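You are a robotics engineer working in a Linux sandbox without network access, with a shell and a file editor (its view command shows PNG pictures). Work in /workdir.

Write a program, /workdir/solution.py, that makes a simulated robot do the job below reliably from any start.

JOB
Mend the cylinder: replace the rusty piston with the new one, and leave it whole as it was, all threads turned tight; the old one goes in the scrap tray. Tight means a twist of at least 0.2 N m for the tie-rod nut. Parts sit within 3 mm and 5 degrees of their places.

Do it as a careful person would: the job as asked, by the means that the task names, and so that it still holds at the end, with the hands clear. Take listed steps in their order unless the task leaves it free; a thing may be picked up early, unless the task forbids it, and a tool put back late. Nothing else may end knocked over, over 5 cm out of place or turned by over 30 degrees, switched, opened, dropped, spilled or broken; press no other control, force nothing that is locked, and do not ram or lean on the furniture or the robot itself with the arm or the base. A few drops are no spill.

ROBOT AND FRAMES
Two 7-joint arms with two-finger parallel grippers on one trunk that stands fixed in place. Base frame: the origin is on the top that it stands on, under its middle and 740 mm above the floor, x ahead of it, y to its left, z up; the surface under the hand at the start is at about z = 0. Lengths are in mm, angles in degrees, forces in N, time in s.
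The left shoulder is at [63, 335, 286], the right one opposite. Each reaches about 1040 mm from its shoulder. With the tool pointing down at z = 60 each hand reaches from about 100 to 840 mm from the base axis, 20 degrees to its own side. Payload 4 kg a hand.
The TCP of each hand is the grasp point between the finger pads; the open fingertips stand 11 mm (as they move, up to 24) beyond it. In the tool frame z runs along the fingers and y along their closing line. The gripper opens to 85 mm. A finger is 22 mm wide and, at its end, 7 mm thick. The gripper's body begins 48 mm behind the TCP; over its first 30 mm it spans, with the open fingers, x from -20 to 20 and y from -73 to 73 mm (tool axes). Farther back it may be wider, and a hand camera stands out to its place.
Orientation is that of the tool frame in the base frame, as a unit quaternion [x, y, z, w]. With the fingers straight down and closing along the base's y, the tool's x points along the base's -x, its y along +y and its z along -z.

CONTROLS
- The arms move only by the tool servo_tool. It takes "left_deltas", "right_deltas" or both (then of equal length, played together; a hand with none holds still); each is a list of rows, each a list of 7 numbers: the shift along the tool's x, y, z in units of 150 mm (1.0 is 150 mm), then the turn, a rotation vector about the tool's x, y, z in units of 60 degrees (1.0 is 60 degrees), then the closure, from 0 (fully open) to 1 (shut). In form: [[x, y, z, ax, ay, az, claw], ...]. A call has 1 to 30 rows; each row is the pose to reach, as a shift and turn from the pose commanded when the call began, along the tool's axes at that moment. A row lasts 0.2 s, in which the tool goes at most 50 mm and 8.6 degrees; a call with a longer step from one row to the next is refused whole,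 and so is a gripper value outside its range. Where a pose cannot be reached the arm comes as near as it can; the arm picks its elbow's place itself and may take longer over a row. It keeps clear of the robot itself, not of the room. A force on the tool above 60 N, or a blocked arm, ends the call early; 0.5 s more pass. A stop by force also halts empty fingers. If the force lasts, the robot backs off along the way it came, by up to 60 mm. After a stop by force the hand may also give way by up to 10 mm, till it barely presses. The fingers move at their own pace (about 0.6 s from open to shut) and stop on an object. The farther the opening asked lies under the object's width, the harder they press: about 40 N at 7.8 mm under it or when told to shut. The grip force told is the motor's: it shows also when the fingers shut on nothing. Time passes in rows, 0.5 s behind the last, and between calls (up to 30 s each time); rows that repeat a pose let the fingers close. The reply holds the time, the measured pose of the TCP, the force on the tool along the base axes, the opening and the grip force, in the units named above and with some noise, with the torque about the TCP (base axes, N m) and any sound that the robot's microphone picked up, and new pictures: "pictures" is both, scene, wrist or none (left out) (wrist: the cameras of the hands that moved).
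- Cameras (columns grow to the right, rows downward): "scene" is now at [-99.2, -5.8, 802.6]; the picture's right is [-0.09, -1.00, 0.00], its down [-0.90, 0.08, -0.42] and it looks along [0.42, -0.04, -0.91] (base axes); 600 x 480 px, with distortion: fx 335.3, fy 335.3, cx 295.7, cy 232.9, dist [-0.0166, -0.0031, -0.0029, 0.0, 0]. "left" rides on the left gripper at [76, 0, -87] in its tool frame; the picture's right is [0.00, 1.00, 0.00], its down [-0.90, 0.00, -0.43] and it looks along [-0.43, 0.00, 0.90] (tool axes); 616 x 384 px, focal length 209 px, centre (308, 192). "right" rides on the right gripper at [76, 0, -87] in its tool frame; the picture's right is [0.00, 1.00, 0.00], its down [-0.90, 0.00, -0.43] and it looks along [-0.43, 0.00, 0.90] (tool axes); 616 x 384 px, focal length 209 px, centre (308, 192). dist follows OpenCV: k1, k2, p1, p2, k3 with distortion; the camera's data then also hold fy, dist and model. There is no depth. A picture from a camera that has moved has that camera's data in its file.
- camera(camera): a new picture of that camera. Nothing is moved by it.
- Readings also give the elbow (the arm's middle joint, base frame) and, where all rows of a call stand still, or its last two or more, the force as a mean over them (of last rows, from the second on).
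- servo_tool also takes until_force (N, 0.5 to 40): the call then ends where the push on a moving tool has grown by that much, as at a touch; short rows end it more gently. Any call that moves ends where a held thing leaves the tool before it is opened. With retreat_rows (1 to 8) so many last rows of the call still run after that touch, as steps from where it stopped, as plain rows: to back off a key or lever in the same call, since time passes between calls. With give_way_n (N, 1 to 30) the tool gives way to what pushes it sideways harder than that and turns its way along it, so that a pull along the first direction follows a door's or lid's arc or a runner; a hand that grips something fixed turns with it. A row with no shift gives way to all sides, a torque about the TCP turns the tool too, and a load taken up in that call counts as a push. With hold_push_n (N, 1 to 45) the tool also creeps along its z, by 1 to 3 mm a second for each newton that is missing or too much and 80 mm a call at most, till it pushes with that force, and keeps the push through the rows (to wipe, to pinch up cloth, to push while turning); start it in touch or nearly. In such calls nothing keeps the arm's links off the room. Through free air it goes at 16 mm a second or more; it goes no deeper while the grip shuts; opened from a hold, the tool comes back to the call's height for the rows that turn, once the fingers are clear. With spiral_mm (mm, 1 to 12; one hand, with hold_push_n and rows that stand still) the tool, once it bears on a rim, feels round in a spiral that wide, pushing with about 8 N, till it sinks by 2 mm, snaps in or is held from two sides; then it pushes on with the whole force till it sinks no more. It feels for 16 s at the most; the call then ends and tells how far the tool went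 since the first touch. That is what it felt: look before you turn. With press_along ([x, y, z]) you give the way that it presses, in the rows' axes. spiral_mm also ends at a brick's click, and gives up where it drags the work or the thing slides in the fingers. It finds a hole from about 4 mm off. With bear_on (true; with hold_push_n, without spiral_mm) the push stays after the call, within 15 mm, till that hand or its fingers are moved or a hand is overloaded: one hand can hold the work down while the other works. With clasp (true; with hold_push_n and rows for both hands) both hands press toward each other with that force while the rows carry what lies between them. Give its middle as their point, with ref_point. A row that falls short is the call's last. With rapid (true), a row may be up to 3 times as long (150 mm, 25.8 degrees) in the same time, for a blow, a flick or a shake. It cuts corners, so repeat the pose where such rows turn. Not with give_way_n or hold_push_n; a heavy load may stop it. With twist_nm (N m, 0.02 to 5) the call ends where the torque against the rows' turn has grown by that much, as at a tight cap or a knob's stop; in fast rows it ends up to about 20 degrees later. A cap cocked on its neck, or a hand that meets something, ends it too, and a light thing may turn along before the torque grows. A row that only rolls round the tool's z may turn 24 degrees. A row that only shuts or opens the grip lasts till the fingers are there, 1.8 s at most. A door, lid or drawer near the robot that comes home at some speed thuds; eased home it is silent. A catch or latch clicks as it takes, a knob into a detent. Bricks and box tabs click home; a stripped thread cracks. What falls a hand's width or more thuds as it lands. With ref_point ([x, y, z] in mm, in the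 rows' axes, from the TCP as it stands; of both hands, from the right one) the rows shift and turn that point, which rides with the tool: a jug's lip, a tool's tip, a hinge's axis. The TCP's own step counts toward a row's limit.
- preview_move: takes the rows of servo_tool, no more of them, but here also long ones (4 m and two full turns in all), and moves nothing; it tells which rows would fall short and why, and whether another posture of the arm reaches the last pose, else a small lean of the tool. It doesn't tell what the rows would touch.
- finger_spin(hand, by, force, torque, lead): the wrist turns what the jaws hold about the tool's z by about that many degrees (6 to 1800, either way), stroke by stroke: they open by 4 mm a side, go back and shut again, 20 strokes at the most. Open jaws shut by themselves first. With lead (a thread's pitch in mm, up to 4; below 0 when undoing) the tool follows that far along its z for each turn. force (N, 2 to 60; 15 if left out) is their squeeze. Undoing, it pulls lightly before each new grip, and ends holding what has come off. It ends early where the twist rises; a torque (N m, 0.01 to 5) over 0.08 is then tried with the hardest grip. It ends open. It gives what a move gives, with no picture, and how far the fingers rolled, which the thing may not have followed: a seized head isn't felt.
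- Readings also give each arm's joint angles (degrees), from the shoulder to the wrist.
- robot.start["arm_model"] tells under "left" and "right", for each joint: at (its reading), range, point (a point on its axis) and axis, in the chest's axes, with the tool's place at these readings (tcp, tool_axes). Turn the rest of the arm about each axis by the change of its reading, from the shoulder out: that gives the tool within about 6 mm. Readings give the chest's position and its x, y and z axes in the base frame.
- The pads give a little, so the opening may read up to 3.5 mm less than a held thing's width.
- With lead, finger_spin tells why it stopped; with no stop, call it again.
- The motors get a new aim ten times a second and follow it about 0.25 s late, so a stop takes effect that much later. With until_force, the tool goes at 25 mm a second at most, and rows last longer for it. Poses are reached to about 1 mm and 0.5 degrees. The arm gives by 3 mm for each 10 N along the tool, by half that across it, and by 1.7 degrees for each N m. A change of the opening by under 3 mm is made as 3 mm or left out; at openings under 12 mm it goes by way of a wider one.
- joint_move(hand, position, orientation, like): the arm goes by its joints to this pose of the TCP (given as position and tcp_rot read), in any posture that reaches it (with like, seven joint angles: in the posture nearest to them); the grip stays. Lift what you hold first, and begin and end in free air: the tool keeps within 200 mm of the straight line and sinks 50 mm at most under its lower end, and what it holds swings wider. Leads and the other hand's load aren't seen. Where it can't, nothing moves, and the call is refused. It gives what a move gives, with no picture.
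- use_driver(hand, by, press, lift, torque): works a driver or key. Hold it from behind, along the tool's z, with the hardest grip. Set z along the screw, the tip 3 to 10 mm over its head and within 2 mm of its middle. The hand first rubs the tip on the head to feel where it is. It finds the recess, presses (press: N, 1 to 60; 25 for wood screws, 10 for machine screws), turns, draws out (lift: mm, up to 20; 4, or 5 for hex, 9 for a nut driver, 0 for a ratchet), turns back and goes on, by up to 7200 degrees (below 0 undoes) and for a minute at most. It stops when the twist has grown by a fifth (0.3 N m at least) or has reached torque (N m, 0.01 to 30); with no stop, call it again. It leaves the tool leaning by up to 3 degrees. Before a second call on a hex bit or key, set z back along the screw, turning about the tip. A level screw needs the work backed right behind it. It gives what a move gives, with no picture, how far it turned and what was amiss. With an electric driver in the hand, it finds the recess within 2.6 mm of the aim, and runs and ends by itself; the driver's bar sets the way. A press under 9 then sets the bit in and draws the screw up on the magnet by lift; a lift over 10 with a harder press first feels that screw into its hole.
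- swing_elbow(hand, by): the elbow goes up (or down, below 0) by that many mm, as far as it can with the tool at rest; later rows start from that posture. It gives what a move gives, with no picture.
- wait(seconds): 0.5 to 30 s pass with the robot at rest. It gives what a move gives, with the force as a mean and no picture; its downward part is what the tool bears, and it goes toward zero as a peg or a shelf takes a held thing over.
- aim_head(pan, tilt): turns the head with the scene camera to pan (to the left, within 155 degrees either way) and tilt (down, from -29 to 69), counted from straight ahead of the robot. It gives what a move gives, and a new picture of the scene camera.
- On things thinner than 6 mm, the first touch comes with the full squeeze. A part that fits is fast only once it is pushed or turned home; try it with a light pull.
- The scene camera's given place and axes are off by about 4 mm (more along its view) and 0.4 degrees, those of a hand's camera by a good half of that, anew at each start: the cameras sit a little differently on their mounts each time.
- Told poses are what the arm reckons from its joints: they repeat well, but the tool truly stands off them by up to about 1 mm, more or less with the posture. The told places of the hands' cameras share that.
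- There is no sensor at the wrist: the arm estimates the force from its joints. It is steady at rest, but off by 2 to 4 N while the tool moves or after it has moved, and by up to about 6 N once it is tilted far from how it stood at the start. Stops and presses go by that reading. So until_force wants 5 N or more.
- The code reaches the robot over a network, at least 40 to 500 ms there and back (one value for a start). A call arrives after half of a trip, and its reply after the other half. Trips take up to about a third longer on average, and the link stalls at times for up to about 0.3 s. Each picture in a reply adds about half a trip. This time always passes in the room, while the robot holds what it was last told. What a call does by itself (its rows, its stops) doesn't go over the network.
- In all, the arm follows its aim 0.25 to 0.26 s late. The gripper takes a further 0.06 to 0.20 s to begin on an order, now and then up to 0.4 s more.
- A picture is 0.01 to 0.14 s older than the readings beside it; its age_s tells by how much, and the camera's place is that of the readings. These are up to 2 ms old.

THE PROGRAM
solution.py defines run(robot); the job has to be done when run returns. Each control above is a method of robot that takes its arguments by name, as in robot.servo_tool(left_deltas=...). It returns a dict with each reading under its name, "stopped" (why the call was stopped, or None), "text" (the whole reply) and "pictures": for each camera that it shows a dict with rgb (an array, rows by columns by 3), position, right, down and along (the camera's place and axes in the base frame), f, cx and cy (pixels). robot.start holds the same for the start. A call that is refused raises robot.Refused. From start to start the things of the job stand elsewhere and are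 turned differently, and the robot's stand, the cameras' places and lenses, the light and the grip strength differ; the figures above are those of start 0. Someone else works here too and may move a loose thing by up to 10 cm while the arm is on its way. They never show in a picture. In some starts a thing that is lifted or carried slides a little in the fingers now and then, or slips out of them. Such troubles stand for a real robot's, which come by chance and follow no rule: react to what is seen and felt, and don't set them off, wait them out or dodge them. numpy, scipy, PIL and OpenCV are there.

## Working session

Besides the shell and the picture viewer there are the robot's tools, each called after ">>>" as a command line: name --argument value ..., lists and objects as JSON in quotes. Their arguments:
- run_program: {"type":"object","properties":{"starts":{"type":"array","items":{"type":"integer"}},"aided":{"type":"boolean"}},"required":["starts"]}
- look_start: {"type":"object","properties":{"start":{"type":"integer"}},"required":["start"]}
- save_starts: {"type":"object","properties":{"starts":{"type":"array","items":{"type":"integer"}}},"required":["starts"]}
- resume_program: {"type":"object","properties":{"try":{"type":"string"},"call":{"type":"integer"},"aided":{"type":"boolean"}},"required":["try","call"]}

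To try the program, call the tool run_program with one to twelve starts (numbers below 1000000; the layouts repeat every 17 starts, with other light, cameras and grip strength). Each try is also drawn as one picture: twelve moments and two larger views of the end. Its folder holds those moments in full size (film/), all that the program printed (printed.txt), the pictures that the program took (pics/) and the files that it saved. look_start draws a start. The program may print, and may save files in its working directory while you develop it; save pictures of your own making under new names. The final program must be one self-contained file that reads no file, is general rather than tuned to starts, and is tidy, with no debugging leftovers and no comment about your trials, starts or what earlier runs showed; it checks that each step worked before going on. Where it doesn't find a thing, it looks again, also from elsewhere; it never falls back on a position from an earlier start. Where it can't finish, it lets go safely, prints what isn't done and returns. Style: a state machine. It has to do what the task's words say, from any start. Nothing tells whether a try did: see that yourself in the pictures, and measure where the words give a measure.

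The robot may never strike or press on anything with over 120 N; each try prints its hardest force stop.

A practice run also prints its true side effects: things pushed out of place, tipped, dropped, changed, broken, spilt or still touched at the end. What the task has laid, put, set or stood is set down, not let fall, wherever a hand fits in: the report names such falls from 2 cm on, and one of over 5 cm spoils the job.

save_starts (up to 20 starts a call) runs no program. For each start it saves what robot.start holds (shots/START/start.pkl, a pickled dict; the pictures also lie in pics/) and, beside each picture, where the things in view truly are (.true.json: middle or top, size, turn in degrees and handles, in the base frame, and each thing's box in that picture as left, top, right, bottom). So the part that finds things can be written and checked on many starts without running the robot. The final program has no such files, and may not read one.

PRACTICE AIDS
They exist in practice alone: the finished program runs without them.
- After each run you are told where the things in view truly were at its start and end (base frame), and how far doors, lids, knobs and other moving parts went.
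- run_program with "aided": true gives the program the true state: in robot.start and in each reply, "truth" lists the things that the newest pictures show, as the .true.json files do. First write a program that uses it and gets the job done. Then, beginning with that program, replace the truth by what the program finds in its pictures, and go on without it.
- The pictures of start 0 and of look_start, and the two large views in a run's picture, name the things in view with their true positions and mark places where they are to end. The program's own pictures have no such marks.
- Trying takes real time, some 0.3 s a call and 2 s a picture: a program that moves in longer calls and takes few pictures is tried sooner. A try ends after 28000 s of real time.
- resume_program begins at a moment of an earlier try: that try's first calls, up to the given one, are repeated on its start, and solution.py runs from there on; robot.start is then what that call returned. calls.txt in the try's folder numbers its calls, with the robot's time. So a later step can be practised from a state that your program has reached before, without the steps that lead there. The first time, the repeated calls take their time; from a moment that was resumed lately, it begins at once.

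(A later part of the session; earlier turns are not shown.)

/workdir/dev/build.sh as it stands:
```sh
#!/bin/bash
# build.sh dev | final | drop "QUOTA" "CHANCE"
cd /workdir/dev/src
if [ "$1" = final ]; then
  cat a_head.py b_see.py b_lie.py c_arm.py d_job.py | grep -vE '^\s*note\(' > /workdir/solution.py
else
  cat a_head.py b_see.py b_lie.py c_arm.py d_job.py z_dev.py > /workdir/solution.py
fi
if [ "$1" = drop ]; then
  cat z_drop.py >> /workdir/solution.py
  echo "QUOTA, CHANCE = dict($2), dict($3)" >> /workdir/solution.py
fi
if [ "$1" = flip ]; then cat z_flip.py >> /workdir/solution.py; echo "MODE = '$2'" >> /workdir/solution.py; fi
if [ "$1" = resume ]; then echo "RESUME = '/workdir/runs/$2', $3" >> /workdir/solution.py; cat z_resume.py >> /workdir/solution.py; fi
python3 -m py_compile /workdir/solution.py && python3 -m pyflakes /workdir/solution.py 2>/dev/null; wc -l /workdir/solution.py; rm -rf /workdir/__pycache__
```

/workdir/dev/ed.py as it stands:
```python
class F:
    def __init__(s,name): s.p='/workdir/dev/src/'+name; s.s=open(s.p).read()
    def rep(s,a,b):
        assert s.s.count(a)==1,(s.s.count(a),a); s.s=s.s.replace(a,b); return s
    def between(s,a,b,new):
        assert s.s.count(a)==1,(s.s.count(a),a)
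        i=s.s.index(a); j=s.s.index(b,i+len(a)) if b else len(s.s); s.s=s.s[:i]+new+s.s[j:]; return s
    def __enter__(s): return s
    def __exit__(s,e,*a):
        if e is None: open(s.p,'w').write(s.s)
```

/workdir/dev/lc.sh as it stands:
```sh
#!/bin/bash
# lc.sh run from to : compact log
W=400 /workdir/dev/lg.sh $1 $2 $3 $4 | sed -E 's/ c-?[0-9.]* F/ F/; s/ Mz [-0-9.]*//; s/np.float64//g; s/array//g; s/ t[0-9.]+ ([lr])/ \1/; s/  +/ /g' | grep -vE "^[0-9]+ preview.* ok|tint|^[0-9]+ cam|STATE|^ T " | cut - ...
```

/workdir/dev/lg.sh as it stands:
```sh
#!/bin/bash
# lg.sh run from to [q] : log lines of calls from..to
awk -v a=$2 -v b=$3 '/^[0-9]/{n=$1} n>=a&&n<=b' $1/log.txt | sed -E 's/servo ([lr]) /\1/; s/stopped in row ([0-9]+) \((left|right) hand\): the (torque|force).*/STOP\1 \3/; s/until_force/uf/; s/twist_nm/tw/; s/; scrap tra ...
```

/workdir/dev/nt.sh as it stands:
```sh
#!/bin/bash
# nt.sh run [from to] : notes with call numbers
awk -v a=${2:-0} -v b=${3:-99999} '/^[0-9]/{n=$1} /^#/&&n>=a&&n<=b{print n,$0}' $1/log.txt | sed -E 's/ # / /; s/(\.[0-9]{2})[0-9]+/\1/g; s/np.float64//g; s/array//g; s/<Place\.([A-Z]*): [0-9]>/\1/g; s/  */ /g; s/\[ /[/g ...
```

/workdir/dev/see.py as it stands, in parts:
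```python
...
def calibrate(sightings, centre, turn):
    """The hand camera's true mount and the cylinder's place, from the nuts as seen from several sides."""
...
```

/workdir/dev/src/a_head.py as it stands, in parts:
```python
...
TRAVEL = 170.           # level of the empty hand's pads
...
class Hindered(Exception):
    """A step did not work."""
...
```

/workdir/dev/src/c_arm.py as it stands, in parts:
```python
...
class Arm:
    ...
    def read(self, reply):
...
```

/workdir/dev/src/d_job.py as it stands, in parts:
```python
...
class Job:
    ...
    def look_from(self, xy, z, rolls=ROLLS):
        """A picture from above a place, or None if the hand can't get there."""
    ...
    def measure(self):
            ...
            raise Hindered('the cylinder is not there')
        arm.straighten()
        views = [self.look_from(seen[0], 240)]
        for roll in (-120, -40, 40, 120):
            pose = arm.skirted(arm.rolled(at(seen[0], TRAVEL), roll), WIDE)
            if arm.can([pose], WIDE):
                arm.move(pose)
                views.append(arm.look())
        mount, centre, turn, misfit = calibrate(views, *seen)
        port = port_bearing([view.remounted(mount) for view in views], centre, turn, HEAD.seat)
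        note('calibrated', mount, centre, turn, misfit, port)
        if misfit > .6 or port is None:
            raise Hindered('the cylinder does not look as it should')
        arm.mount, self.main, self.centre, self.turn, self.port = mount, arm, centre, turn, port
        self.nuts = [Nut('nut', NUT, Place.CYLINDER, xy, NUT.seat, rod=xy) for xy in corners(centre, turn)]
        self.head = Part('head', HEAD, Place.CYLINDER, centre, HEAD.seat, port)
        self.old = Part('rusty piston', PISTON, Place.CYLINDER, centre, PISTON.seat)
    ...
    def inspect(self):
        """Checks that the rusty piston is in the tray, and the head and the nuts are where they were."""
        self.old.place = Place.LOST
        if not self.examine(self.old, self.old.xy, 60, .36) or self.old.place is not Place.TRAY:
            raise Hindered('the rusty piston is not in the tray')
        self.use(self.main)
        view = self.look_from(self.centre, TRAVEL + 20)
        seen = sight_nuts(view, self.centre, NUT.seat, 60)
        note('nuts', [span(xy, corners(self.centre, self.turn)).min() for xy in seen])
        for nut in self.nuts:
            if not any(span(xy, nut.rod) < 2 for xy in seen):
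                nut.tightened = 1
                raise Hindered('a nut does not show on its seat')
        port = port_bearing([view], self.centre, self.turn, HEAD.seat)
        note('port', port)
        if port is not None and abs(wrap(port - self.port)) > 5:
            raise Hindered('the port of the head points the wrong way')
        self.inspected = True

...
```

>>> run_program --starts '[275,276,277,278,279,280,281,282,283,284,285,291]' --aided true

```text
start 275: the program ran to its end; ended at 1615 s after 658 calls; force stops 0; side effects: none; picture: runs/040_start275/film.png
truly, at the start (base frame, mm): new piston middle [384.0, 25.0, 50.0], turned -171.0 degrees; cylinder head middle [247.0, 39.0, 92.0], turned -90.0 degrees; tie-rod nut middle [223.0, 70.0, 108.0], turned -90.0 degrees; tie-rod nut middle [223.0, 8.0, 108.0], turned -90.0 degrees; tie-rod nut middle [285.0, 70.0, 108.0], turned -90.0 degrees; tie-rod nut middle [285.0, 8.0, 108.0], turned -90.0 degrees; rusty piston middle [254.0, 39.0, 80.0], turned -90.0 degrees; scrap tray top [274.0, 376.0, 4.0], turned -127.0 degrees; stock carton middle [599.0, 356.0, 45.0], turned -91.0 degrees; stock carton middle [599.0, 536.0, 60.0], turned -90.0 degrees; cylinder leaflet middle [541.0, 40.0, 133.0], turned -89.0 degrees; scrap tray middle [274.0, 376.0, 15.0], turned -127.0 degrees; black solenoid middle [369.0, -221.0, 16.0], turned -93.0 degrees
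truly, at the end (base frame, mm): new piston middle [254.0, 39.0, 80.0], turned 123.0 degrees; cylinder head middle [247.0, 39.0, 92.0], turned -90.0 degrees; tie-rod nut middle [223.0, 70.0, 108.0], turned -118.0 degrees; tie-rod nut middle [223.0, 8.0, 108.0], turned -77.0 degrees; tie-rod nut middle [285.0, 70.0, 108.0], turned -58.0 degrees; tie-rod nut middle [285.0, 8.0, 108.0], turned -81.0 degrees; rusty piston middle [275.0, 374.0, 54.0], turned 121.0 degrees; scrap tray top [274.0, 376.0, 4.0], turned -127.0 degrees; scrap tray middle [274.0, 376.0, 15.0], turned -127.0 degrees
fit_head: the head is not where it was
The cylinder is mended.

start 276: the program ran to its end; ended at 1457 s after 605 calls; force stops 0; side effects: none; picture: runs/040_start276/film.png
truly, at the start (base frame, mm): new piston middle [369.0, -108.0, 50.0], turned -109.0 degrees; cylinder head middle [247.0, -111.0, 92.0], turned -90.0 degrees; tie-rod nut middle [223.0, -80.0, 108.0], turned -90.0 degrees; tie-rod nut middle [223.0, -142.0, 108.0], turned -90.0 degrees; tie-rod nut middle [285.0, -80.0, 108.0], turned -90.0 degrees; tie-rod nut middle [285.0, -142.0, 108.0], turned -90.0 degrees; rusty piston middle [254.0, -111.0, 80.0], turned -90.0 degrees; scrap tray top [193.0, 120.0, 4.0], turned -126.0 degrees; cylinder leaflet middle [573.0, -111.0, 133.0], turned -87.0 degrees; stock carton middle [599.0, 206.0, 45.0], turned -91.0 degrees; black solenoid middle [369.0, -371.0, 16.0], turned -93.0 degrees; stock carton middle [599.0, 386.0, 60.0], turned -89.0 degrees; green solenoid middle [389.0, -491.0, 16.0], turned -99.0 degrees; stock carton middle [599.0, -428.0, 50.0], turned -89.0 degrees; scrap tray middle [193.0, 120.0, 15.0], turned -126.0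 degrees
truly, at the end (base frame, mm): new piston middle [254.0, -111.0, 80.0], turned -162.0 degrees; cylinder head middle [247.0, -110.0, 92.0], turned -90.0 degrees; tie-rod nut middle [223.0, -80.0, 108.0], turned -82.0 degrees; tie-rod nut middle [223.0, -142.0, 108.0], turned -114.0 degrees; tie-rod nut middle [285.0, -80.0, 108.0], turned -99.0 degrees; tie-rod nut middle [285.0, -142.0, 108.0], turned -80.0 degrees; rusty piston middle [188.0, 114.0, 54.0], turned -83.0 degrees; scrap tray top [193.0, 120.0, 4.0], turned -126.0 degrees; green solenoid middle [389.0, -491.0, 16.0], turned -99.0 degrees; black solenoid middle [369.0, -371.0, 16.0], turned -93.0 degrees
The cylinder is mended.

start 277: the program ran to its end; ended at 1719 s after 757 calls; force stops 0; side effects: none; picture: runs/040_start277/film.png
truly, at the start (base frame, mm): new piston middle [356.0, -35.0, 50.0], turned 1.0 degrees; cylinder head middle [247.0, -161.0, 92.0], turned -90.0 degrees; tie-rod nut middle [223.0, -130.0, 108.0], turned -90.0 degrees; tie-rod nut middle [223.0, -192.0, 108.0], turned -90.0 degrees; tie-rod nut middle [285.0, -130.0, 108.0], turned -90.0 degrees; tie-rod nut middle [285.0, -192.0, 108.0], turned -90.0 degrees; rusty piston middle [254.0, -161.0, 80.0], turned -90.0 degrees; scrap tray top [185.0, 169.0, 4.0], turned -90.0 degrees; cylinder leaflet middle [529.0, -160.0, 133.0], turned -92.0 degrees; black solenoid middle [369.0, -421.0, 16.0], turned -93.0 degrees; stock carton middle [599.0, -478.0, 50.0], turned -89.0 degrees; stock carton middle [599.0, 156.0, 45.0], turned -91.0 degrees; green solenoid middle [389.0, -541.0, 16.0], turned -99.0 degrees
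truly, at the end (base frame, mm): new piston middle [255.0, -161.0, 80.0], turned -42.0 degrees; cylinder head middle [248.0, -160.0, 92.0], turned -90.0 degrees; tie-rod nut middle [223.0, -130.0, 108.0], turned 15.0 degrees; tie-rod nut middle [223.0, -192.0, 108.0], turned -73.0 degrees; tie-rod nut middle [285.0, -130.0, 108.0], turned 115.0 degrees; tie-rod nut middle [285.0, -192.0, 108.0], turned -82.0 degrees; rusty piston middle [179.0, 168.0, 54.0], turned -54.0 degrees; scrap tray top [185.0, 169.0, 4.0], turned -90.0 degrees; green solenoid middle [389.0, -541.0, 16.0], turned -99.0 degrees; black solenoid middle [369.0, -421.0, 16.0], turned -93.0 degrees
fit_head: the head has slid in the fingers
_fit_nut_logged: the part has slipped out of the fingers
retrieve: the part has slipped out of the fingers
The cylinder is mended.

start 278: the program ran to its end; ended at 1462 s after 622 calls; force stops 0; side effects: none; picture: runs/040_start278/film.png
truly, at the start (base frame, mm): new piston middle [108.0, -124.0, 50.0], turned 68.0 degrees; cylinder head middle [197.0, 39.0, 92.0], turned -90.0 degrees; tie-rod nut middle [173.0, 70.0, 108.0], turned -90.0 degrees; tie-rod nut middle [173.0, 8.0, 108.0], turned -90.0 degrees; tie-rod nut middle [235.0, 70.0, 108.0], turned -90.0 degrees; tie-rod nut middle [235.0, 8.0, 108.0], turned -90.0 degrees; rusty piston middle [204.0, 39.0, 80.0], turned -90.0 degrees; scrap tray top [220.0, 299.0, 4.0], turned -96.0 degrees; stock carton middle [549.0, 356.0, 45.0], turned -91.0 degrees; stock carton middle [549.0, 536.0, 60.0], turned -89.0 degrees; cylinder leaflet middle [511.0, 39.0, 133.0], turned -92.0 degrees; black solenoid middle [319.0, -221.0, 16.0], turned -93.0 degrees; stock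 carton middle [549.0, -278.0, 50.0], turned -89.0 degrees; scrap tray middle [220.0, 299.0, 15.0], turned -96.0 degrees; green solenoid middle [339.0, -341.0, 16.0], turned -99.0 degrees
truly, at the end (base frame, mm): new piston middle [204.0, 39.0, 80.0], turned 59.0 degrees; cylinder head middle [197.0, 39.0, 92.0], turned -90.0 degrees; tie-rod nut middle [173.0, 70.0, 108.0], turned -38.0 degrees; tie-rod nut middle [173.0, 8.0, 108.0], turned -36.0 degrees; tie-rod nut middle [235.0, 70.0, 108.0], turned -92.0 degrees; tie-rod nut middle [235.0, 8.0, 108.0], turned -118.0 degrees; rusty piston middle [211.0, 310.0, 54.0], turned -82.0 degrees; scrap tray top [220.0, 299.0, 4.0], turned -96.0 degrees; stock carton middle [549.0, 536.0, 60.0], turned -89.0 degrees; stock carton middle [549.0, -458.0, 65.0], turned -90.0 degrees; green solenoid middle [339.0, -341.0, 16.0], turned -99.0 degrees
The cylinder is mended.

start 279: the program ran to its end; ended at 1513 s after 641 calls; force stops 0; side effects: none; picture: runs/040_start279/film.png
truly, at the start (base frame, mm): new piston middle [299.0, -286.0, 50.0], turned 129.0 degrees; cylinder head middle [247.0, -111.0, 92.0], turned -90.0 degrees; tie-rod nut middle [223.0, -80.0, 108.0], turned -90.0 degrees; tie-rod nut middle [223.0, -142.0, 108.0], turned -90.0 degrees; tie-rod nut middle [285.0, -80.0, 108.0], turned -90.0 degrees; tie-rod nut middle [285.0, -142.0, 108.0], turned -90.0 degrees; rusty piston middle [254.0, -111.0, 80.0], turned -90.0 degrees; scrap tray top [227.0, 198.0, 4.0], turned -77.0 degrees; cylinder leaflet middle [570.0, -114.0, 133.0], turned -91.0 degrees; black solenoid middle [369.0, -371.0, 16.0], turned -93.0 degrees; stock carton middle [599.0, 206.0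, 45.0], turned -91.0 degrees; stock carton middle [599.0, -428.0, 50.0], turned -90.0 degrees; green solenoid middle [389.0, -491.0, 16.0], turned -99.0 degrees
truly, at the end (base frame, mm): new piston middle [254.0, -111.0, 80.0], turned 168.0 degrees; cylinder head middle [246.0, -111.0, 92.0], turned -90.0 degrees; tie-rod nut middle [223.0, -80.0, 108.0], turned -80.0 degrees; tie-rod nut middle [223.0, -142.0, 108.0], turned -75.0 degrees; tie-rod nut middle [285.0, -80.0, 108.0], turned -90.0 degrees; tie-rod nut middle [285.0, -142.0, 108.0], turned -77.0 degrees; rusty piston middle [220.0, 191.0, 54.0], turned -66.0 degrees; scrap tray top [227.0, 198.0, 4.0], turned -77.0 degrees; green solenoid middle [389.0, -491.0, 16.0], turned -99.0 degrees; black solenoid middle [369.0, -371.0, 16.0], turned -93.0 degrees
The cylinder is mended.

start 280: the program ran to its end; ended at 1533 s after 682 calls; force stops 0; side effects: none; picture: runs/040_start280/film.png
truly, at the start (base frame, mm): new piston middle [242.0, -370.0, 50.0], turned 86.0 degrees; cylinder head middle [247.0, -161.0, 92.0], turned -90.0 degrees; tie-rod nut middle [223.0, -130.0, 108.0], turned -90.0 degrees; tie-rod nut middle [223.0, -192.0, 108.0], turned -90.0 degrees; tie-rod nut middle [285.0, -130.0, 108.0], turned -90.0 degrees; tie-rod nut middle [285.0, -192.0, 108.0], turned -90.0 degrees; rusty piston middle [254.0, -161.0, 80.0], turned -90.0 degrees; scrap tray top [180.0, 54.0, 4.0], turned -103.0 degrees; cylinder leaflet middle [548.0, -161.0, 133.0], turned -90.0 degrees; green solenoid middle [389.0, -541.0, 16.0], turned -99.0 degrees; stock carton middle [599.0, -658.0, 65.0], turned -90.0 degrees; stock carton middle [599.0, 156.0, 45.0],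 turned -91.0 degrees; stock carton middle [599.0, -478.0, 50.0], turned -90.0 degrees; black solenoid middle [369.0, -421.0, 16.0], turned -93.0 degrees; stock carton middle [599.0, -856.0, 60.0], turned -90.0 degrees
truly, at the end (base frame, mm): new piston middle [254.0, -161.0, 80.0], turned -61.0 degrees; cylinder head middle [247.0, -161.0, 92.0], turned -90.0 degrees; tie-rod nut middle [223.0, -130.0, 108.0], turned -64.0 degrees; tie-rod nut middle [223.0, -192.0, 108.0], turned -65.0 degrees; tie-rod nut middle [285.0, -130.0, 108.0], turned -97.0 degrees; tie-rod nut middle [285.0, -192.0, 108.0], turned -79.0 degrees; rusty piston middle [175.0, 46.0, 54.0], turned -89.0 degrees; scrap tray top [180.0, 54.0, 4.0], turned -103.0 degrees; green solenoid middle [389.0, -541.0, 16.0], turned -99.0 degrees; black solenoid middle [369.0, -421.0, 16.0], turned -93.0 degrees
fit_piston: the new piston has slid in the fingers
The cylinder is mended.

start 281: the program ran to its end; ended at 1407 s after 613 calls; force stops 0; side effects: none; picture: runs/040_start281/film.png
truly, at the start (base frame, mm): new piston middle [359.0, -107.0, 50.0], turned 142.0 degrees; cylinder head middle [247.0, -211.0, 92.0], turned -90.0 degrees; tie-rod nut middle [223.0, -180.0, 108.0], turned -90.0 degrees; tie-rod nut middle [223.0, -242.0, 108.0], turned -90.0 degrees; tie-rod nut middle [285.0, -180.0, 108.0], turned -90.0 degrees; tie-rod nut middle [285.0, -242.0, 108.0], turned -90.0 degrees; rusty piston middle [254.0, -211.0, 80.0], turned -90.0 degrees; scrap tray top [165.0, 74.0, 4.0], turned -79.0 degrees; cylinder leaflet middle [543.0, -212.0, 133.0], turned -92.0 degrees; black solenoid middle [369.0, -471.0, 16.0], turned -93.0 degrees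; green solenoid middle [389.0, -591.0, 16.0], turned -99.0 degrees; stock carton middle [599.0, -528.0, 50.0], turned -89.0 degrees; stock carton middle [599.0, 106.0, 45.0], turned -91.0 degrees
truly, at the end (base frame, mm): new piston middle [254.0, -211.0, 80.0], turned 168.0 degrees; cylinder head middle [247.0, -210.0, 92.0], turned -90.0 degrees; tie-rod nut middle [223.0, -180.0, 108.0], turned -158.0 degrees; tie-rod nut middle [223.0, -242.0, 108.0], turned -71.0 degrees; tie-rod nut middle [285.0, -180.0, 108.0], turned 67.0 degrees; tie-rod nut middle [285.0, -242.0, 108.0], turned -36.0 degrees; rusty piston middle [156.0, 70.0, 54.0], turned -89.0 degrees; scrap tray top [165.0, 74.0, 4.0], turned -79.0 degrees; black solenoid middle [369.0, -471.0, 16.0], turned -93.0 degrees; green solenoid middle [389.0, -591.0, 16.0], turned -99.0 degrees
The cylinder is mended.

start 282: the program ran to its end; ended at 1725 s after 655 calls; force stops 0; side effects: none; picture: runs/040_start282/film.png
truly, at the start (base frame, mm): new piston middle [137.0, -231.0, 50.0], turned 143.0 degrees; cylinder head middle [247.0, -11.0, 92.0], turned -90.0 degrees; tie-rod nut middle [223.0, 20.0, 108.0], turned -90.0 degrees; tie-rod nut middle [223.0, -42.0, 108.0], turned -90.0 degrees; tie-rod nut middle [285.0, 20.0, 108.0], turned -90.0 degrees; tie-rod nut middle [285.0, -42.0, 108.0], turned -90.0 degrees; rusty piston middle [254.0, -11.0, 80.0], turned -90.0 degrees; scrap tray top [259.0, 308.0, 4.0], turned -54.0 degrees; cylinder leaflet middle [548.0, -11.0, 133.0], turned -90.0 degrees; stock carton middle [599.0, 306.0, 45.0], turned -91.0 degrees; black solenoid middle [369.0, -271.0, 16.0], turned -93.0 degrees; stock carton middle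 [599.0, -328.0, 50.0], turned -89.0 degrees; stock carton middle [599.0, 486.0, 60.0], turned -89.0 degrees; green solenoid middle [389.0, -391.0, 16.0], turned -99.0 degrees; scrap tray middle [259.0, 308.0, 15.0], turned -54.0 degrees
truly, at the end (base frame, mm): new piston middle [254.0, -11.0, 80.0], turned 150.0 degrees; cylinder head middle [247.0, -11.0, 92.0], turned -90.0 degrees; tie-rod nut middle [223.0, 20.0, 108.0], turned -79.0 degrees; tie-rod nut middle [223.0, -42.0, 108.0], turned -78.0 degrees; tie-rod nut middle [285.0, 20.0, 108.0], turned -95.0 degrees; tie-rod nut middle [285.0, -42.0, 108.0], turned -76.0 degrees; rusty piston middle [253.0, 300.0, 54.0], turned -75.0 degrees; scrap tray top [259.0, 308.0, 4.0], turned -54.0 degrees; green solenoid middle [389.0, -391.0, 16.0], turned -99.0 degrees
The cylinder is mended.

start 283: the program ran to its end; ended at 1877 s after 737 calls; force stops 0; side effects: none; picture: runs/040_start283/film.png
truly, at the start (base frame, mm): new piston middle [96.0, -223.0, 50.0], turned -8.0 degrees; cylinder head middle [247.0, -111.0, 92.0], turned -90.0 degrees; tie-rod nut middle [223.0, -80.0, 108.0], turned -90.0 degrees; tie-rod nut middle [223.0, -142.0, 108.0], turned -90.0 degrees; tie-rod nut middle [285.0, -80.0, 108.0], turned -90.0 degrees; tie-rod nut middle [285.0, -142.0, 108.0], turned -90.0 degrees; rusty piston middle [254.0, -111.0, 80.0], turned -90.0 degrees; scrap tray top [227.0, 234.0, 4.0], turned -105.0 degrees; cylinder leaflet middle [501.0, -111.0, 133.0], turned -89.0 degrees; black solenoid middle [369.0, -371.0, 16.0], turned -93.0 degrees; stock carton middle [599.0, 206.0, 45.0], turned -91.0 degrees; green solenoid middle [389.0, -491.0, 16.0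], turned -99.0 degrees; stock carton middle [599.0, -428.0, 50.0], turned -89.0 degrees; stock carton middle [599.0, -608.0, 65.0], turned -90.0 degrees
truly, at the end (base frame, mm): new piston middle [254.0, -111.0, 80.0], turned 7.0 degrees; cylinder head middle [247.0, -111.0, 92.0], turned -90.0 degrees; tie-rod nut middle [223.0, -80.0, 108.0], turned -87.0 degrees; tie-rod nut middle [223.0, -142.0, 108.0], turned -74.0 degrees; tie-rod nut middle [285.0, -80.0, 108.0], turned -98.0 degrees; tie-rod nut middle [285.0, -142.0, 108.0], turned 136.0 degrees; rusty piston middle [223.0, 234.0, 54.0], turned -65.0 degrees; scrap tray top [227.0, 234.0, 4.0], turned -105.0 degrees; green solenoid middle [389.0, -491.0, 16.0], turned -99.0 degrees; black solenoid middle [369.0, -371.0, 16.0], turned -93.0 degrees
_fit_nut_logged: the part has slipped out of the fingers
The cylinder is mended.

start 284: the program ran to its end; ended at 1461 s after 629 calls; force stops 0; side effects: none; picture: runs/040_start284/film.png
truly, at the start (base frame, mm): new piston middle [287.0, -173.0, 50.0], turned 52.0 degrees; cylinder head middle [247.0, -11.0, 92.0], turned -90.0 degrees; tie-rod nut middle [223.0, 20.0, 108.0], turned -90.0 degrees; tie-rod nut middle [223.0, -42.0, 108.0], turned -90.0 degrees; tie-rod nut middle [285.0, 20.0, 108.0], turned -90.0 degrees; tie-rod nut middle [285.0, -42.0, 108.0], turned -90.0 degrees; rusty piston middle [254.0, -11.0, 80.0], turned -90.0 degrees; scrap tray top [297.0, 215.0, 4.0], turned -74.0 degrees; cylinder leaflet middle [548.0, -11.0, 133.0], turned -90.0 degrees; black solenoid middle [369.0, -271.0, 16.0], turned -93.0 degrees; scrap tray middle [297.0, 215.0, 15.0], turned -74.0 degrees; stock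 carton middle [599.0, 306.0, 45.0], turned -91.0 degrees; stock carton middle [599.0, -328.0, 50.0], turned -89.0 degrees; green solenoid middle [389.0, -391.0, 16.0], turned -99.0 degrees; stock carton middle [599.0, 486.0, 60.0], turned -89.0 degrees
truly, at the end (base frame, mm): new piston middle [254.0, -11.0, 80.0], turned 97.0 degrees; cylinder head middle [246.0, -11.0, 92.0], turned -90.0 degrees; tie-rod nut middle [223.0, 20.0, 108.0], turned -84.0 degrees; tie-rod nut middle [223.0, -42.0, 108.0], turned -75.0 degrees; tie-rod nut middle [285.0, 20.0, 108.0], turned -90.0 degrees; tie-rod nut middle [285.0, -42.0, 108.0], turned 3.0 degrees; rusty piston middle [285.0, 215.0, 54.0], turned -57.0 degrees; scrap tray top [297.0, 215.0, 4.0], turned -74.0 degrees; green solenoid middle [389.0, -391.0, 16.0], turned -99.0 degrees
The cylinder is mended.

start 285: the program ran to its end; ended at 1438 s after 622 calls; force stops 0; side effects: none; picture: runs/040_start285/film.png
truly, at the start (base frame, mm): new piston middle [215.0, -356.0, 50.0], turned -142.0 degrees; cylinder head middle [197.0, -161.0, 92.0], turned -90.0 degrees; tie-rod nut middle [173.0, -130.0, 108.0], turned -90.0 degrees; tie-rod nut middle [173.0, -192.0, 108.0], turned -90.0 degrees; tie-rod nut middle [235.0, -130.0, 108.0], turned -90.0 degrees; tie-rod nut middle [235.0, -192.0, 108.0], turned -90.0 degrees; rusty piston middle [204.0, -161.0, 80.0], turned -90.0 degrees; scrap tray top [163.0, 67.0, 4.0], turned -99.0 degrees; cylinder leaflet middle [404.0, -161.0, 133.0], turned -90.0 degrees; stock carton middle [549.0, -478.0, 50.0], turned -89.0 degrees; green solenoid middle [339.0, -541.0, 16.0], turned -99.0 degrees; black solenoid middle [319.0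, -421.0, 16.0], turned -93.0 degrees; stock carton middle [549.0, -658.0, 65.0], turned -90.0 degrees; stock carton middle [549.0, 156.0, 45.0], turned -91.0 degrees
truly, at the end (base frame, mm): new piston middle [204.0, -161.0, 80.0], turned -139.0 degrees; cylinder head middle [197.0, -161.0, 92.0], turned -90.0 degrees; tie-rod nut middle [173.0, -130.0, 108.0], turned -77.0 degrees; tie-rod nut middle [173.0, -192.0, 108.0], turned -77.0 degrees; tie-rod nut middle [235.0, -130.0, 108.0], turned -64.0 degrees; tie-rod nut middle [235.0, -192.0, 108.0], turned -114.0 degrees; rusty piston middle [163.0, 70.0, 54.0], turned -84.0 degrees; scrap tray top [163.0, 67.0, 4.0], turned -99.0 degrees; green solenoid middle [339.0, -541.0, 16.0], turned -99.0 degrees; black solenoid middle [319.0, -421.0, 16.0], turned -93.0 degrees; stock carton middle [549.0, -658.0, 65.0], turned -90.0 degrees; stock carton middle [549.0, -478.0, 50.0], turned -89.0 degrees
remove_nut: something is in the way of the nut, or it hangs low
The cylinder is mended.

start 291: the program ran to its end; ended at 2161 s after 930 calls; force stops 0; side effects: none; picture: runs/040_start291/film.png
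truly, at the start (base frame, mm): new piston middle [171.0, 392.0, 50.0], turned 16.0 degrees; cylinder head middle [153.0, 211.0, 92.0], turned 90.0 degrees; tie-rod nut middle [177.0, 180.0, 108.0], turned 90.0 degrees; tie-rod nut middle [177.0, 242.0, 108.0], turned 90.0 degrees; tie-rod nut middle [115.0, 180.0, 108.0], turned 90.0 degrees; tie-rod nut middle [115.0, 242.0, 108.0], turned 90.0 degrees; rusty piston middle [146.0, 211.0, 80.0], turned 90.0 degrees; scrap tray top [183.0, -94.0, 4.0], turned 54.0 degrees; scrap tray middle [183.0, -94.0, 15.0], turned 54.0 degrees
truly, at the end (base frame, mm): new piston middle [146.0, 211.0, 80.0], turned 51.0 degrees; cylinder head middle [153.0, 212.0, 92.0], turned 90.0 degrees; tie-rod nut middle [177.0, 180.0, 108.0], turned 138.0 degrees; tie-rod nut middle [177.0, 242.0, 108.0], turned 53.0 degrees; tie-rod nut middle [115.0, 180.0, 108.0], turned 137.0 degrees; tie-rod nut middle [115.0, 242.0, 108.0], turned 169.0 degrees; rusty piston middle [181.0, -85.0, 54.0], turned 70.0 degrees; scrap tray top [183.0, -94.0, 4.0], turned 54.0 degrees
fit_piston: the new piston has slid in the fingers
The cylinder is mended.
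```

```bash
cd /workdir; for r in runs/040_*; do echo "${r: -3} $(grep -E '^# (yaws|spun)' $r/log.txt | tr '\n' ' ' | sed 's/\.0//g')"; done
```

```text
275 # yaws -58 -72 -117 -78 # yaws -58 -77 -117 -81 # spun -58 -77 -118 -81 
276 # yaws -99 -110 -81 -79 # yaws -99 -113 -82 -80 # spun -99 -114 -82 -80 
277 # yaws 115 -67 17 -81 # yaws 115 -73 16 -81 # spun 115 -73 15 -82 
278 # yaws -91 -32 -37 -116 # yaws -91 -36 -38 -117 # spun -92 -36 -38 -118 
279 # yaws -89 -70 -78 -76 # yaws -90 -75 -80 -77 # spun -90 -75 -80 -77 
280 # yaws -97 -59 -63 -79 # yaws -97 -65 -64 -78 # spun -97 -65 -64 -79 
281 # yaws 67 -65 -156 -35 # yaws 67 -68 -157 -36 # spun 67 -71 -158 -36 
282 # yaws -95 -76 -78 -74 # yaws -95 -78 -78 -75 # spun -95 -78 -79 -76 
283 # yaws -98 -69 -86 138 # yaws -98 -73 -87 136 # spun -98 -74 -87 136 
284 # yaws -90 -70 -83 4 # yaws -90 -75 -83 3 # spun -90 -75 -84 3 
285 # yaws -64 -71 -76 -113 # yaws -64 -76 -77 -113 # spun -64 -77 -77 -114 
291 # yaws 53 145 171 140 # yaws 53 137 169 139 # spun 53 137 169 138 
```

```bash
cd /workdir; n=$(W=120 dev/nt.sh runs/040_start285 | grep PRINT | head -1 | cut -d' ' -f1); W=170 dev/lc.sh runs/040_start285 $((n-4)) $((n+12)) q; W=130 dev/nt.sh runs/040_start277 | grep -v tint | sed -n '14,50p'
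```

```text
157 luf=20 n=2 o=15 p 173.7 -129.1 137.4 h33.9 t-0.3 F 0.5 -0.2 -1.4 w 25.2 39.7 q 108 39 52 96 -34 62 -78 
158 l n=2 o=15 p 174.2 -129.1 169.2 h34 t-0 F 0.1 -0.3 -2 w 25.2 39.4 q 109 36 54 93 -31 66 -81 
159 l n=18 o=15 p 335.8 235.3 168.2 h-98.8 t0.2 F -0.8 -0.4 -0.2 w 25.2 39.8 q 46 8 31 125 -6 48 87 
160 l n=6 o=15 p 335.5 235.5 65.4 h-98.6 t0.2 F -0.2 -0.3 -0.2 w 25.2 39.4 q 37 23 25 133 -22 26 104 
161 luf=9 n=7 o=15 p 335.6 235.6 49.3 h-98.6 t0.2 F -0.9 0.8 1.4 w 25.2 39.1 q 35 26 21 134 -25 23 106 STOP5 force
# PRINT remove_nut: something is in the way of the nut, or it hangs low
162 l n=6 o=15 p 335.5 235.4 169.4 h-98.6 t0.2 F -1.1 -0.5 -2.5 w 25.2 39.7 q 46 8 31 124 -5 48 87 
164 l n=15 o=15 p 288.3 199.2 168.5 h9.8 t0.1 F -0.3 1.5 -1.8 w 25.2 39.7 q 66 4 39 129 -3 47 -34 
165 l n=6 o=15 p 288 200 65.1 h9.8 t0.1 F -0.1 0.7 0 w 25.2 39.9 q 53 22 31 138 -27 24 -9 
166 luf=9 n=7 o=15 p 288 199.5 34.3 h9.8 t0.1 F 1.2 -0.4 -0.1 w 25.2 39.2 q 46 27 21 140 -35 17 -2 
167 luf=7 n=18 o=15 p 288.1 199.5 21.2 h9.6 t0.1 F 0.1 -0.1 1.1 w 25.2 39.8 q 42 29 17 140 -38 13 0 STOP9 force
168 l n=2 o=35 p 288.1 199.5 21.2 h9.6 t0.1 F 0.1 -0.1 0.6 w 34.7 0.2 q 42 29 17 140 -38 13 0 
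169 l n=2 o=35 p 288 199.8 53.4 h9.6 t0.1 F -0.7 -0.8 -1.9 w 34.7 0 q 50 23 27 139 -30 21 -6 
170 l n=2 o=44 p 288.1 199.8 53.4 h9.6 t0.1 F -0.7 -0.7 -2.2 w 43.6 0.1 q 50 23 27 139 -30 21 -6 
171 l n=6 o=44 p 288.5 199.9 170.9 h9.6 t0.1 F -1 0.9 -2.1 w 43.6 0 q 68 3 41 129 -3 47 -33 
276 hold [[2.41 3.9 ] [-2.31 1.08]]
276 PRINT fit_head: the head has slid in the fingers
287 STATE FIT_HEAD
301 hold [[-0.17 0.22] [0.05 -0.01]]
308 STATE FIT_NUT
321 hold [[0.34 -0.23]]
368 tight -180.04
370 STATE FIT_NUT
382 hold [[-0.71 0.05]]
423 tight -150.3
425 STATE FIT_NUT
437 PRINT _fit_nut_logged: the part has slipped out of the fingers
439 STATE SEARCH
448 examine [325.93 -351.83] 3 []
448 astray 0.29 [343.14 -419.11 3.88] ((89.89), -2.44)
454 changes (0.21, ([296, -267])) (0.14, ([356, -27])) (0.07, ([341, -75])) (0.07, ([413, -39])) (0.12, ([347, -45])) (0.34, ([302
463 examine [347 -45] 3 []
463 astray 0.23 [322.1 -94.9 0.3] ((72.95), -179.82)
473 examine [296 -267] 3 []
473 astray 0.58 [301.11 -255.48 0.85] ((84.50), -101.56)
473 STATE RETRIEVE
475 righting 84.51 0 [299.51 -263.29 17.85 -71.56 -12 0 ] [254.2 -16.32 21 58.24 -12 0 ]
480 PRINT retrieve: the part has slipped out of the fingers
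485 STATE SEARCH
494 examine [299.77 -263.23] 3 []
494 astray 0.53 [302.59 -251.58 0.34] ((80.93), -69.40)
494 STATE RETRIEVE
496 righting 80.93 0 [305.37 -258.98 17.34 -69.41 -12 0 ] [254.2 -16.32 21 58.24 -12 0 ]
508 STATE SEARCH
517 examine [253.79 -15.8 ] 3 []
517 astray 0.51 [249.46 -21.5 0.05] ((87.78), 58.90)
517 STATE RETRIEVE
519 righting 87.79 87.79 [253.59 -14.66 17.05 58.9 -32 0 ] [182.2 -40.32 21 227.13 55.79 0 ]
531 STATE SEARCH
541 examine [181.58 -39.65] 3 [(([179.63, -42.08]), 0.0, 0.0, BENCH), (([178.84, -42.32]), 0.0, 0.0, BENCH), (([178.99, -42.91]), 
541 STATE FIT_NUT
556 hold [[-0.25 -0.09]]
```

```bash
cd /workdir; python3 - <<'E'
exec(open('/workdir/dev/ed.py').read())
with F('d_job.py') as f:
    f.rep("mount, centre, turn, misfit = calibrate(views, *seen)", "views = [view for view in views if view]\n        mount, centre, turn, misfit = calibrate(views, *seen)")
    f.rep("""        view = self.look_from(self.centre, TRAVEL + 20)
        seen = sight_nuts""", """        view = self.look_from(self.centre, TRAVEL + 20)
        if view is None:
            raise Hindered('the hand does not get over the cylinder')
        seen = sight_nuts""")
E
dev/build.sh drop "nut=4, piston=0, head=0" "nut=.8, piston=0, head=0"; cat dev/falls.py | head -40
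```

```text
1938 /workdir/solution.py
# falls.py glob : each fall, and how the part came to rest
import sys,glob,re
for run in sorted(sum([glob.glob(g) for g in sys.argv[1:]],[])):
    L=open(run+'/log.txt').read().split('\n'); drop=False; last=''; prev=''
    for i,l in enumerate(L):
        if l.startswith('# DROP'): drop=True
        if re.match(r'\d+ t',l): prev,last=last,l
        if 'slipped out' in l and l.startswith('#'):
            g=lambda s:re.search(r' p (\S+ \S+ \S+) h(\S+) t(\S+)',s)
            w=float(re.search(r' w (\S+)',prev).group(1)); kind='piston' if w<20 and 'o=6' in prev else 'head' if w>28 else 'nut'
            T=[x for x in L[i:i+60] if x.startswith('  T')][:3]
            items={it.strip() for t in T for it in t[4:].split(';')}
            sel=[it for it in items if (it.startswith(('new','rusty')) if kind=='piston' else it.startswith(kind) and (kind=='head' or not it.endswith(' t0')))]
            print(run[5:].replace('start',''),last.split()[0],'DROP' if drop else 'real',l[8:20],'from',*[int(float(x)) for x in g(prev).group(1).split()],'to',*[int(float(x)) for x in g(last).group(1).split()],'t',int(float(g(last).group(3))),'|',' '.join(sorted(sel)))
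            drop=False
```

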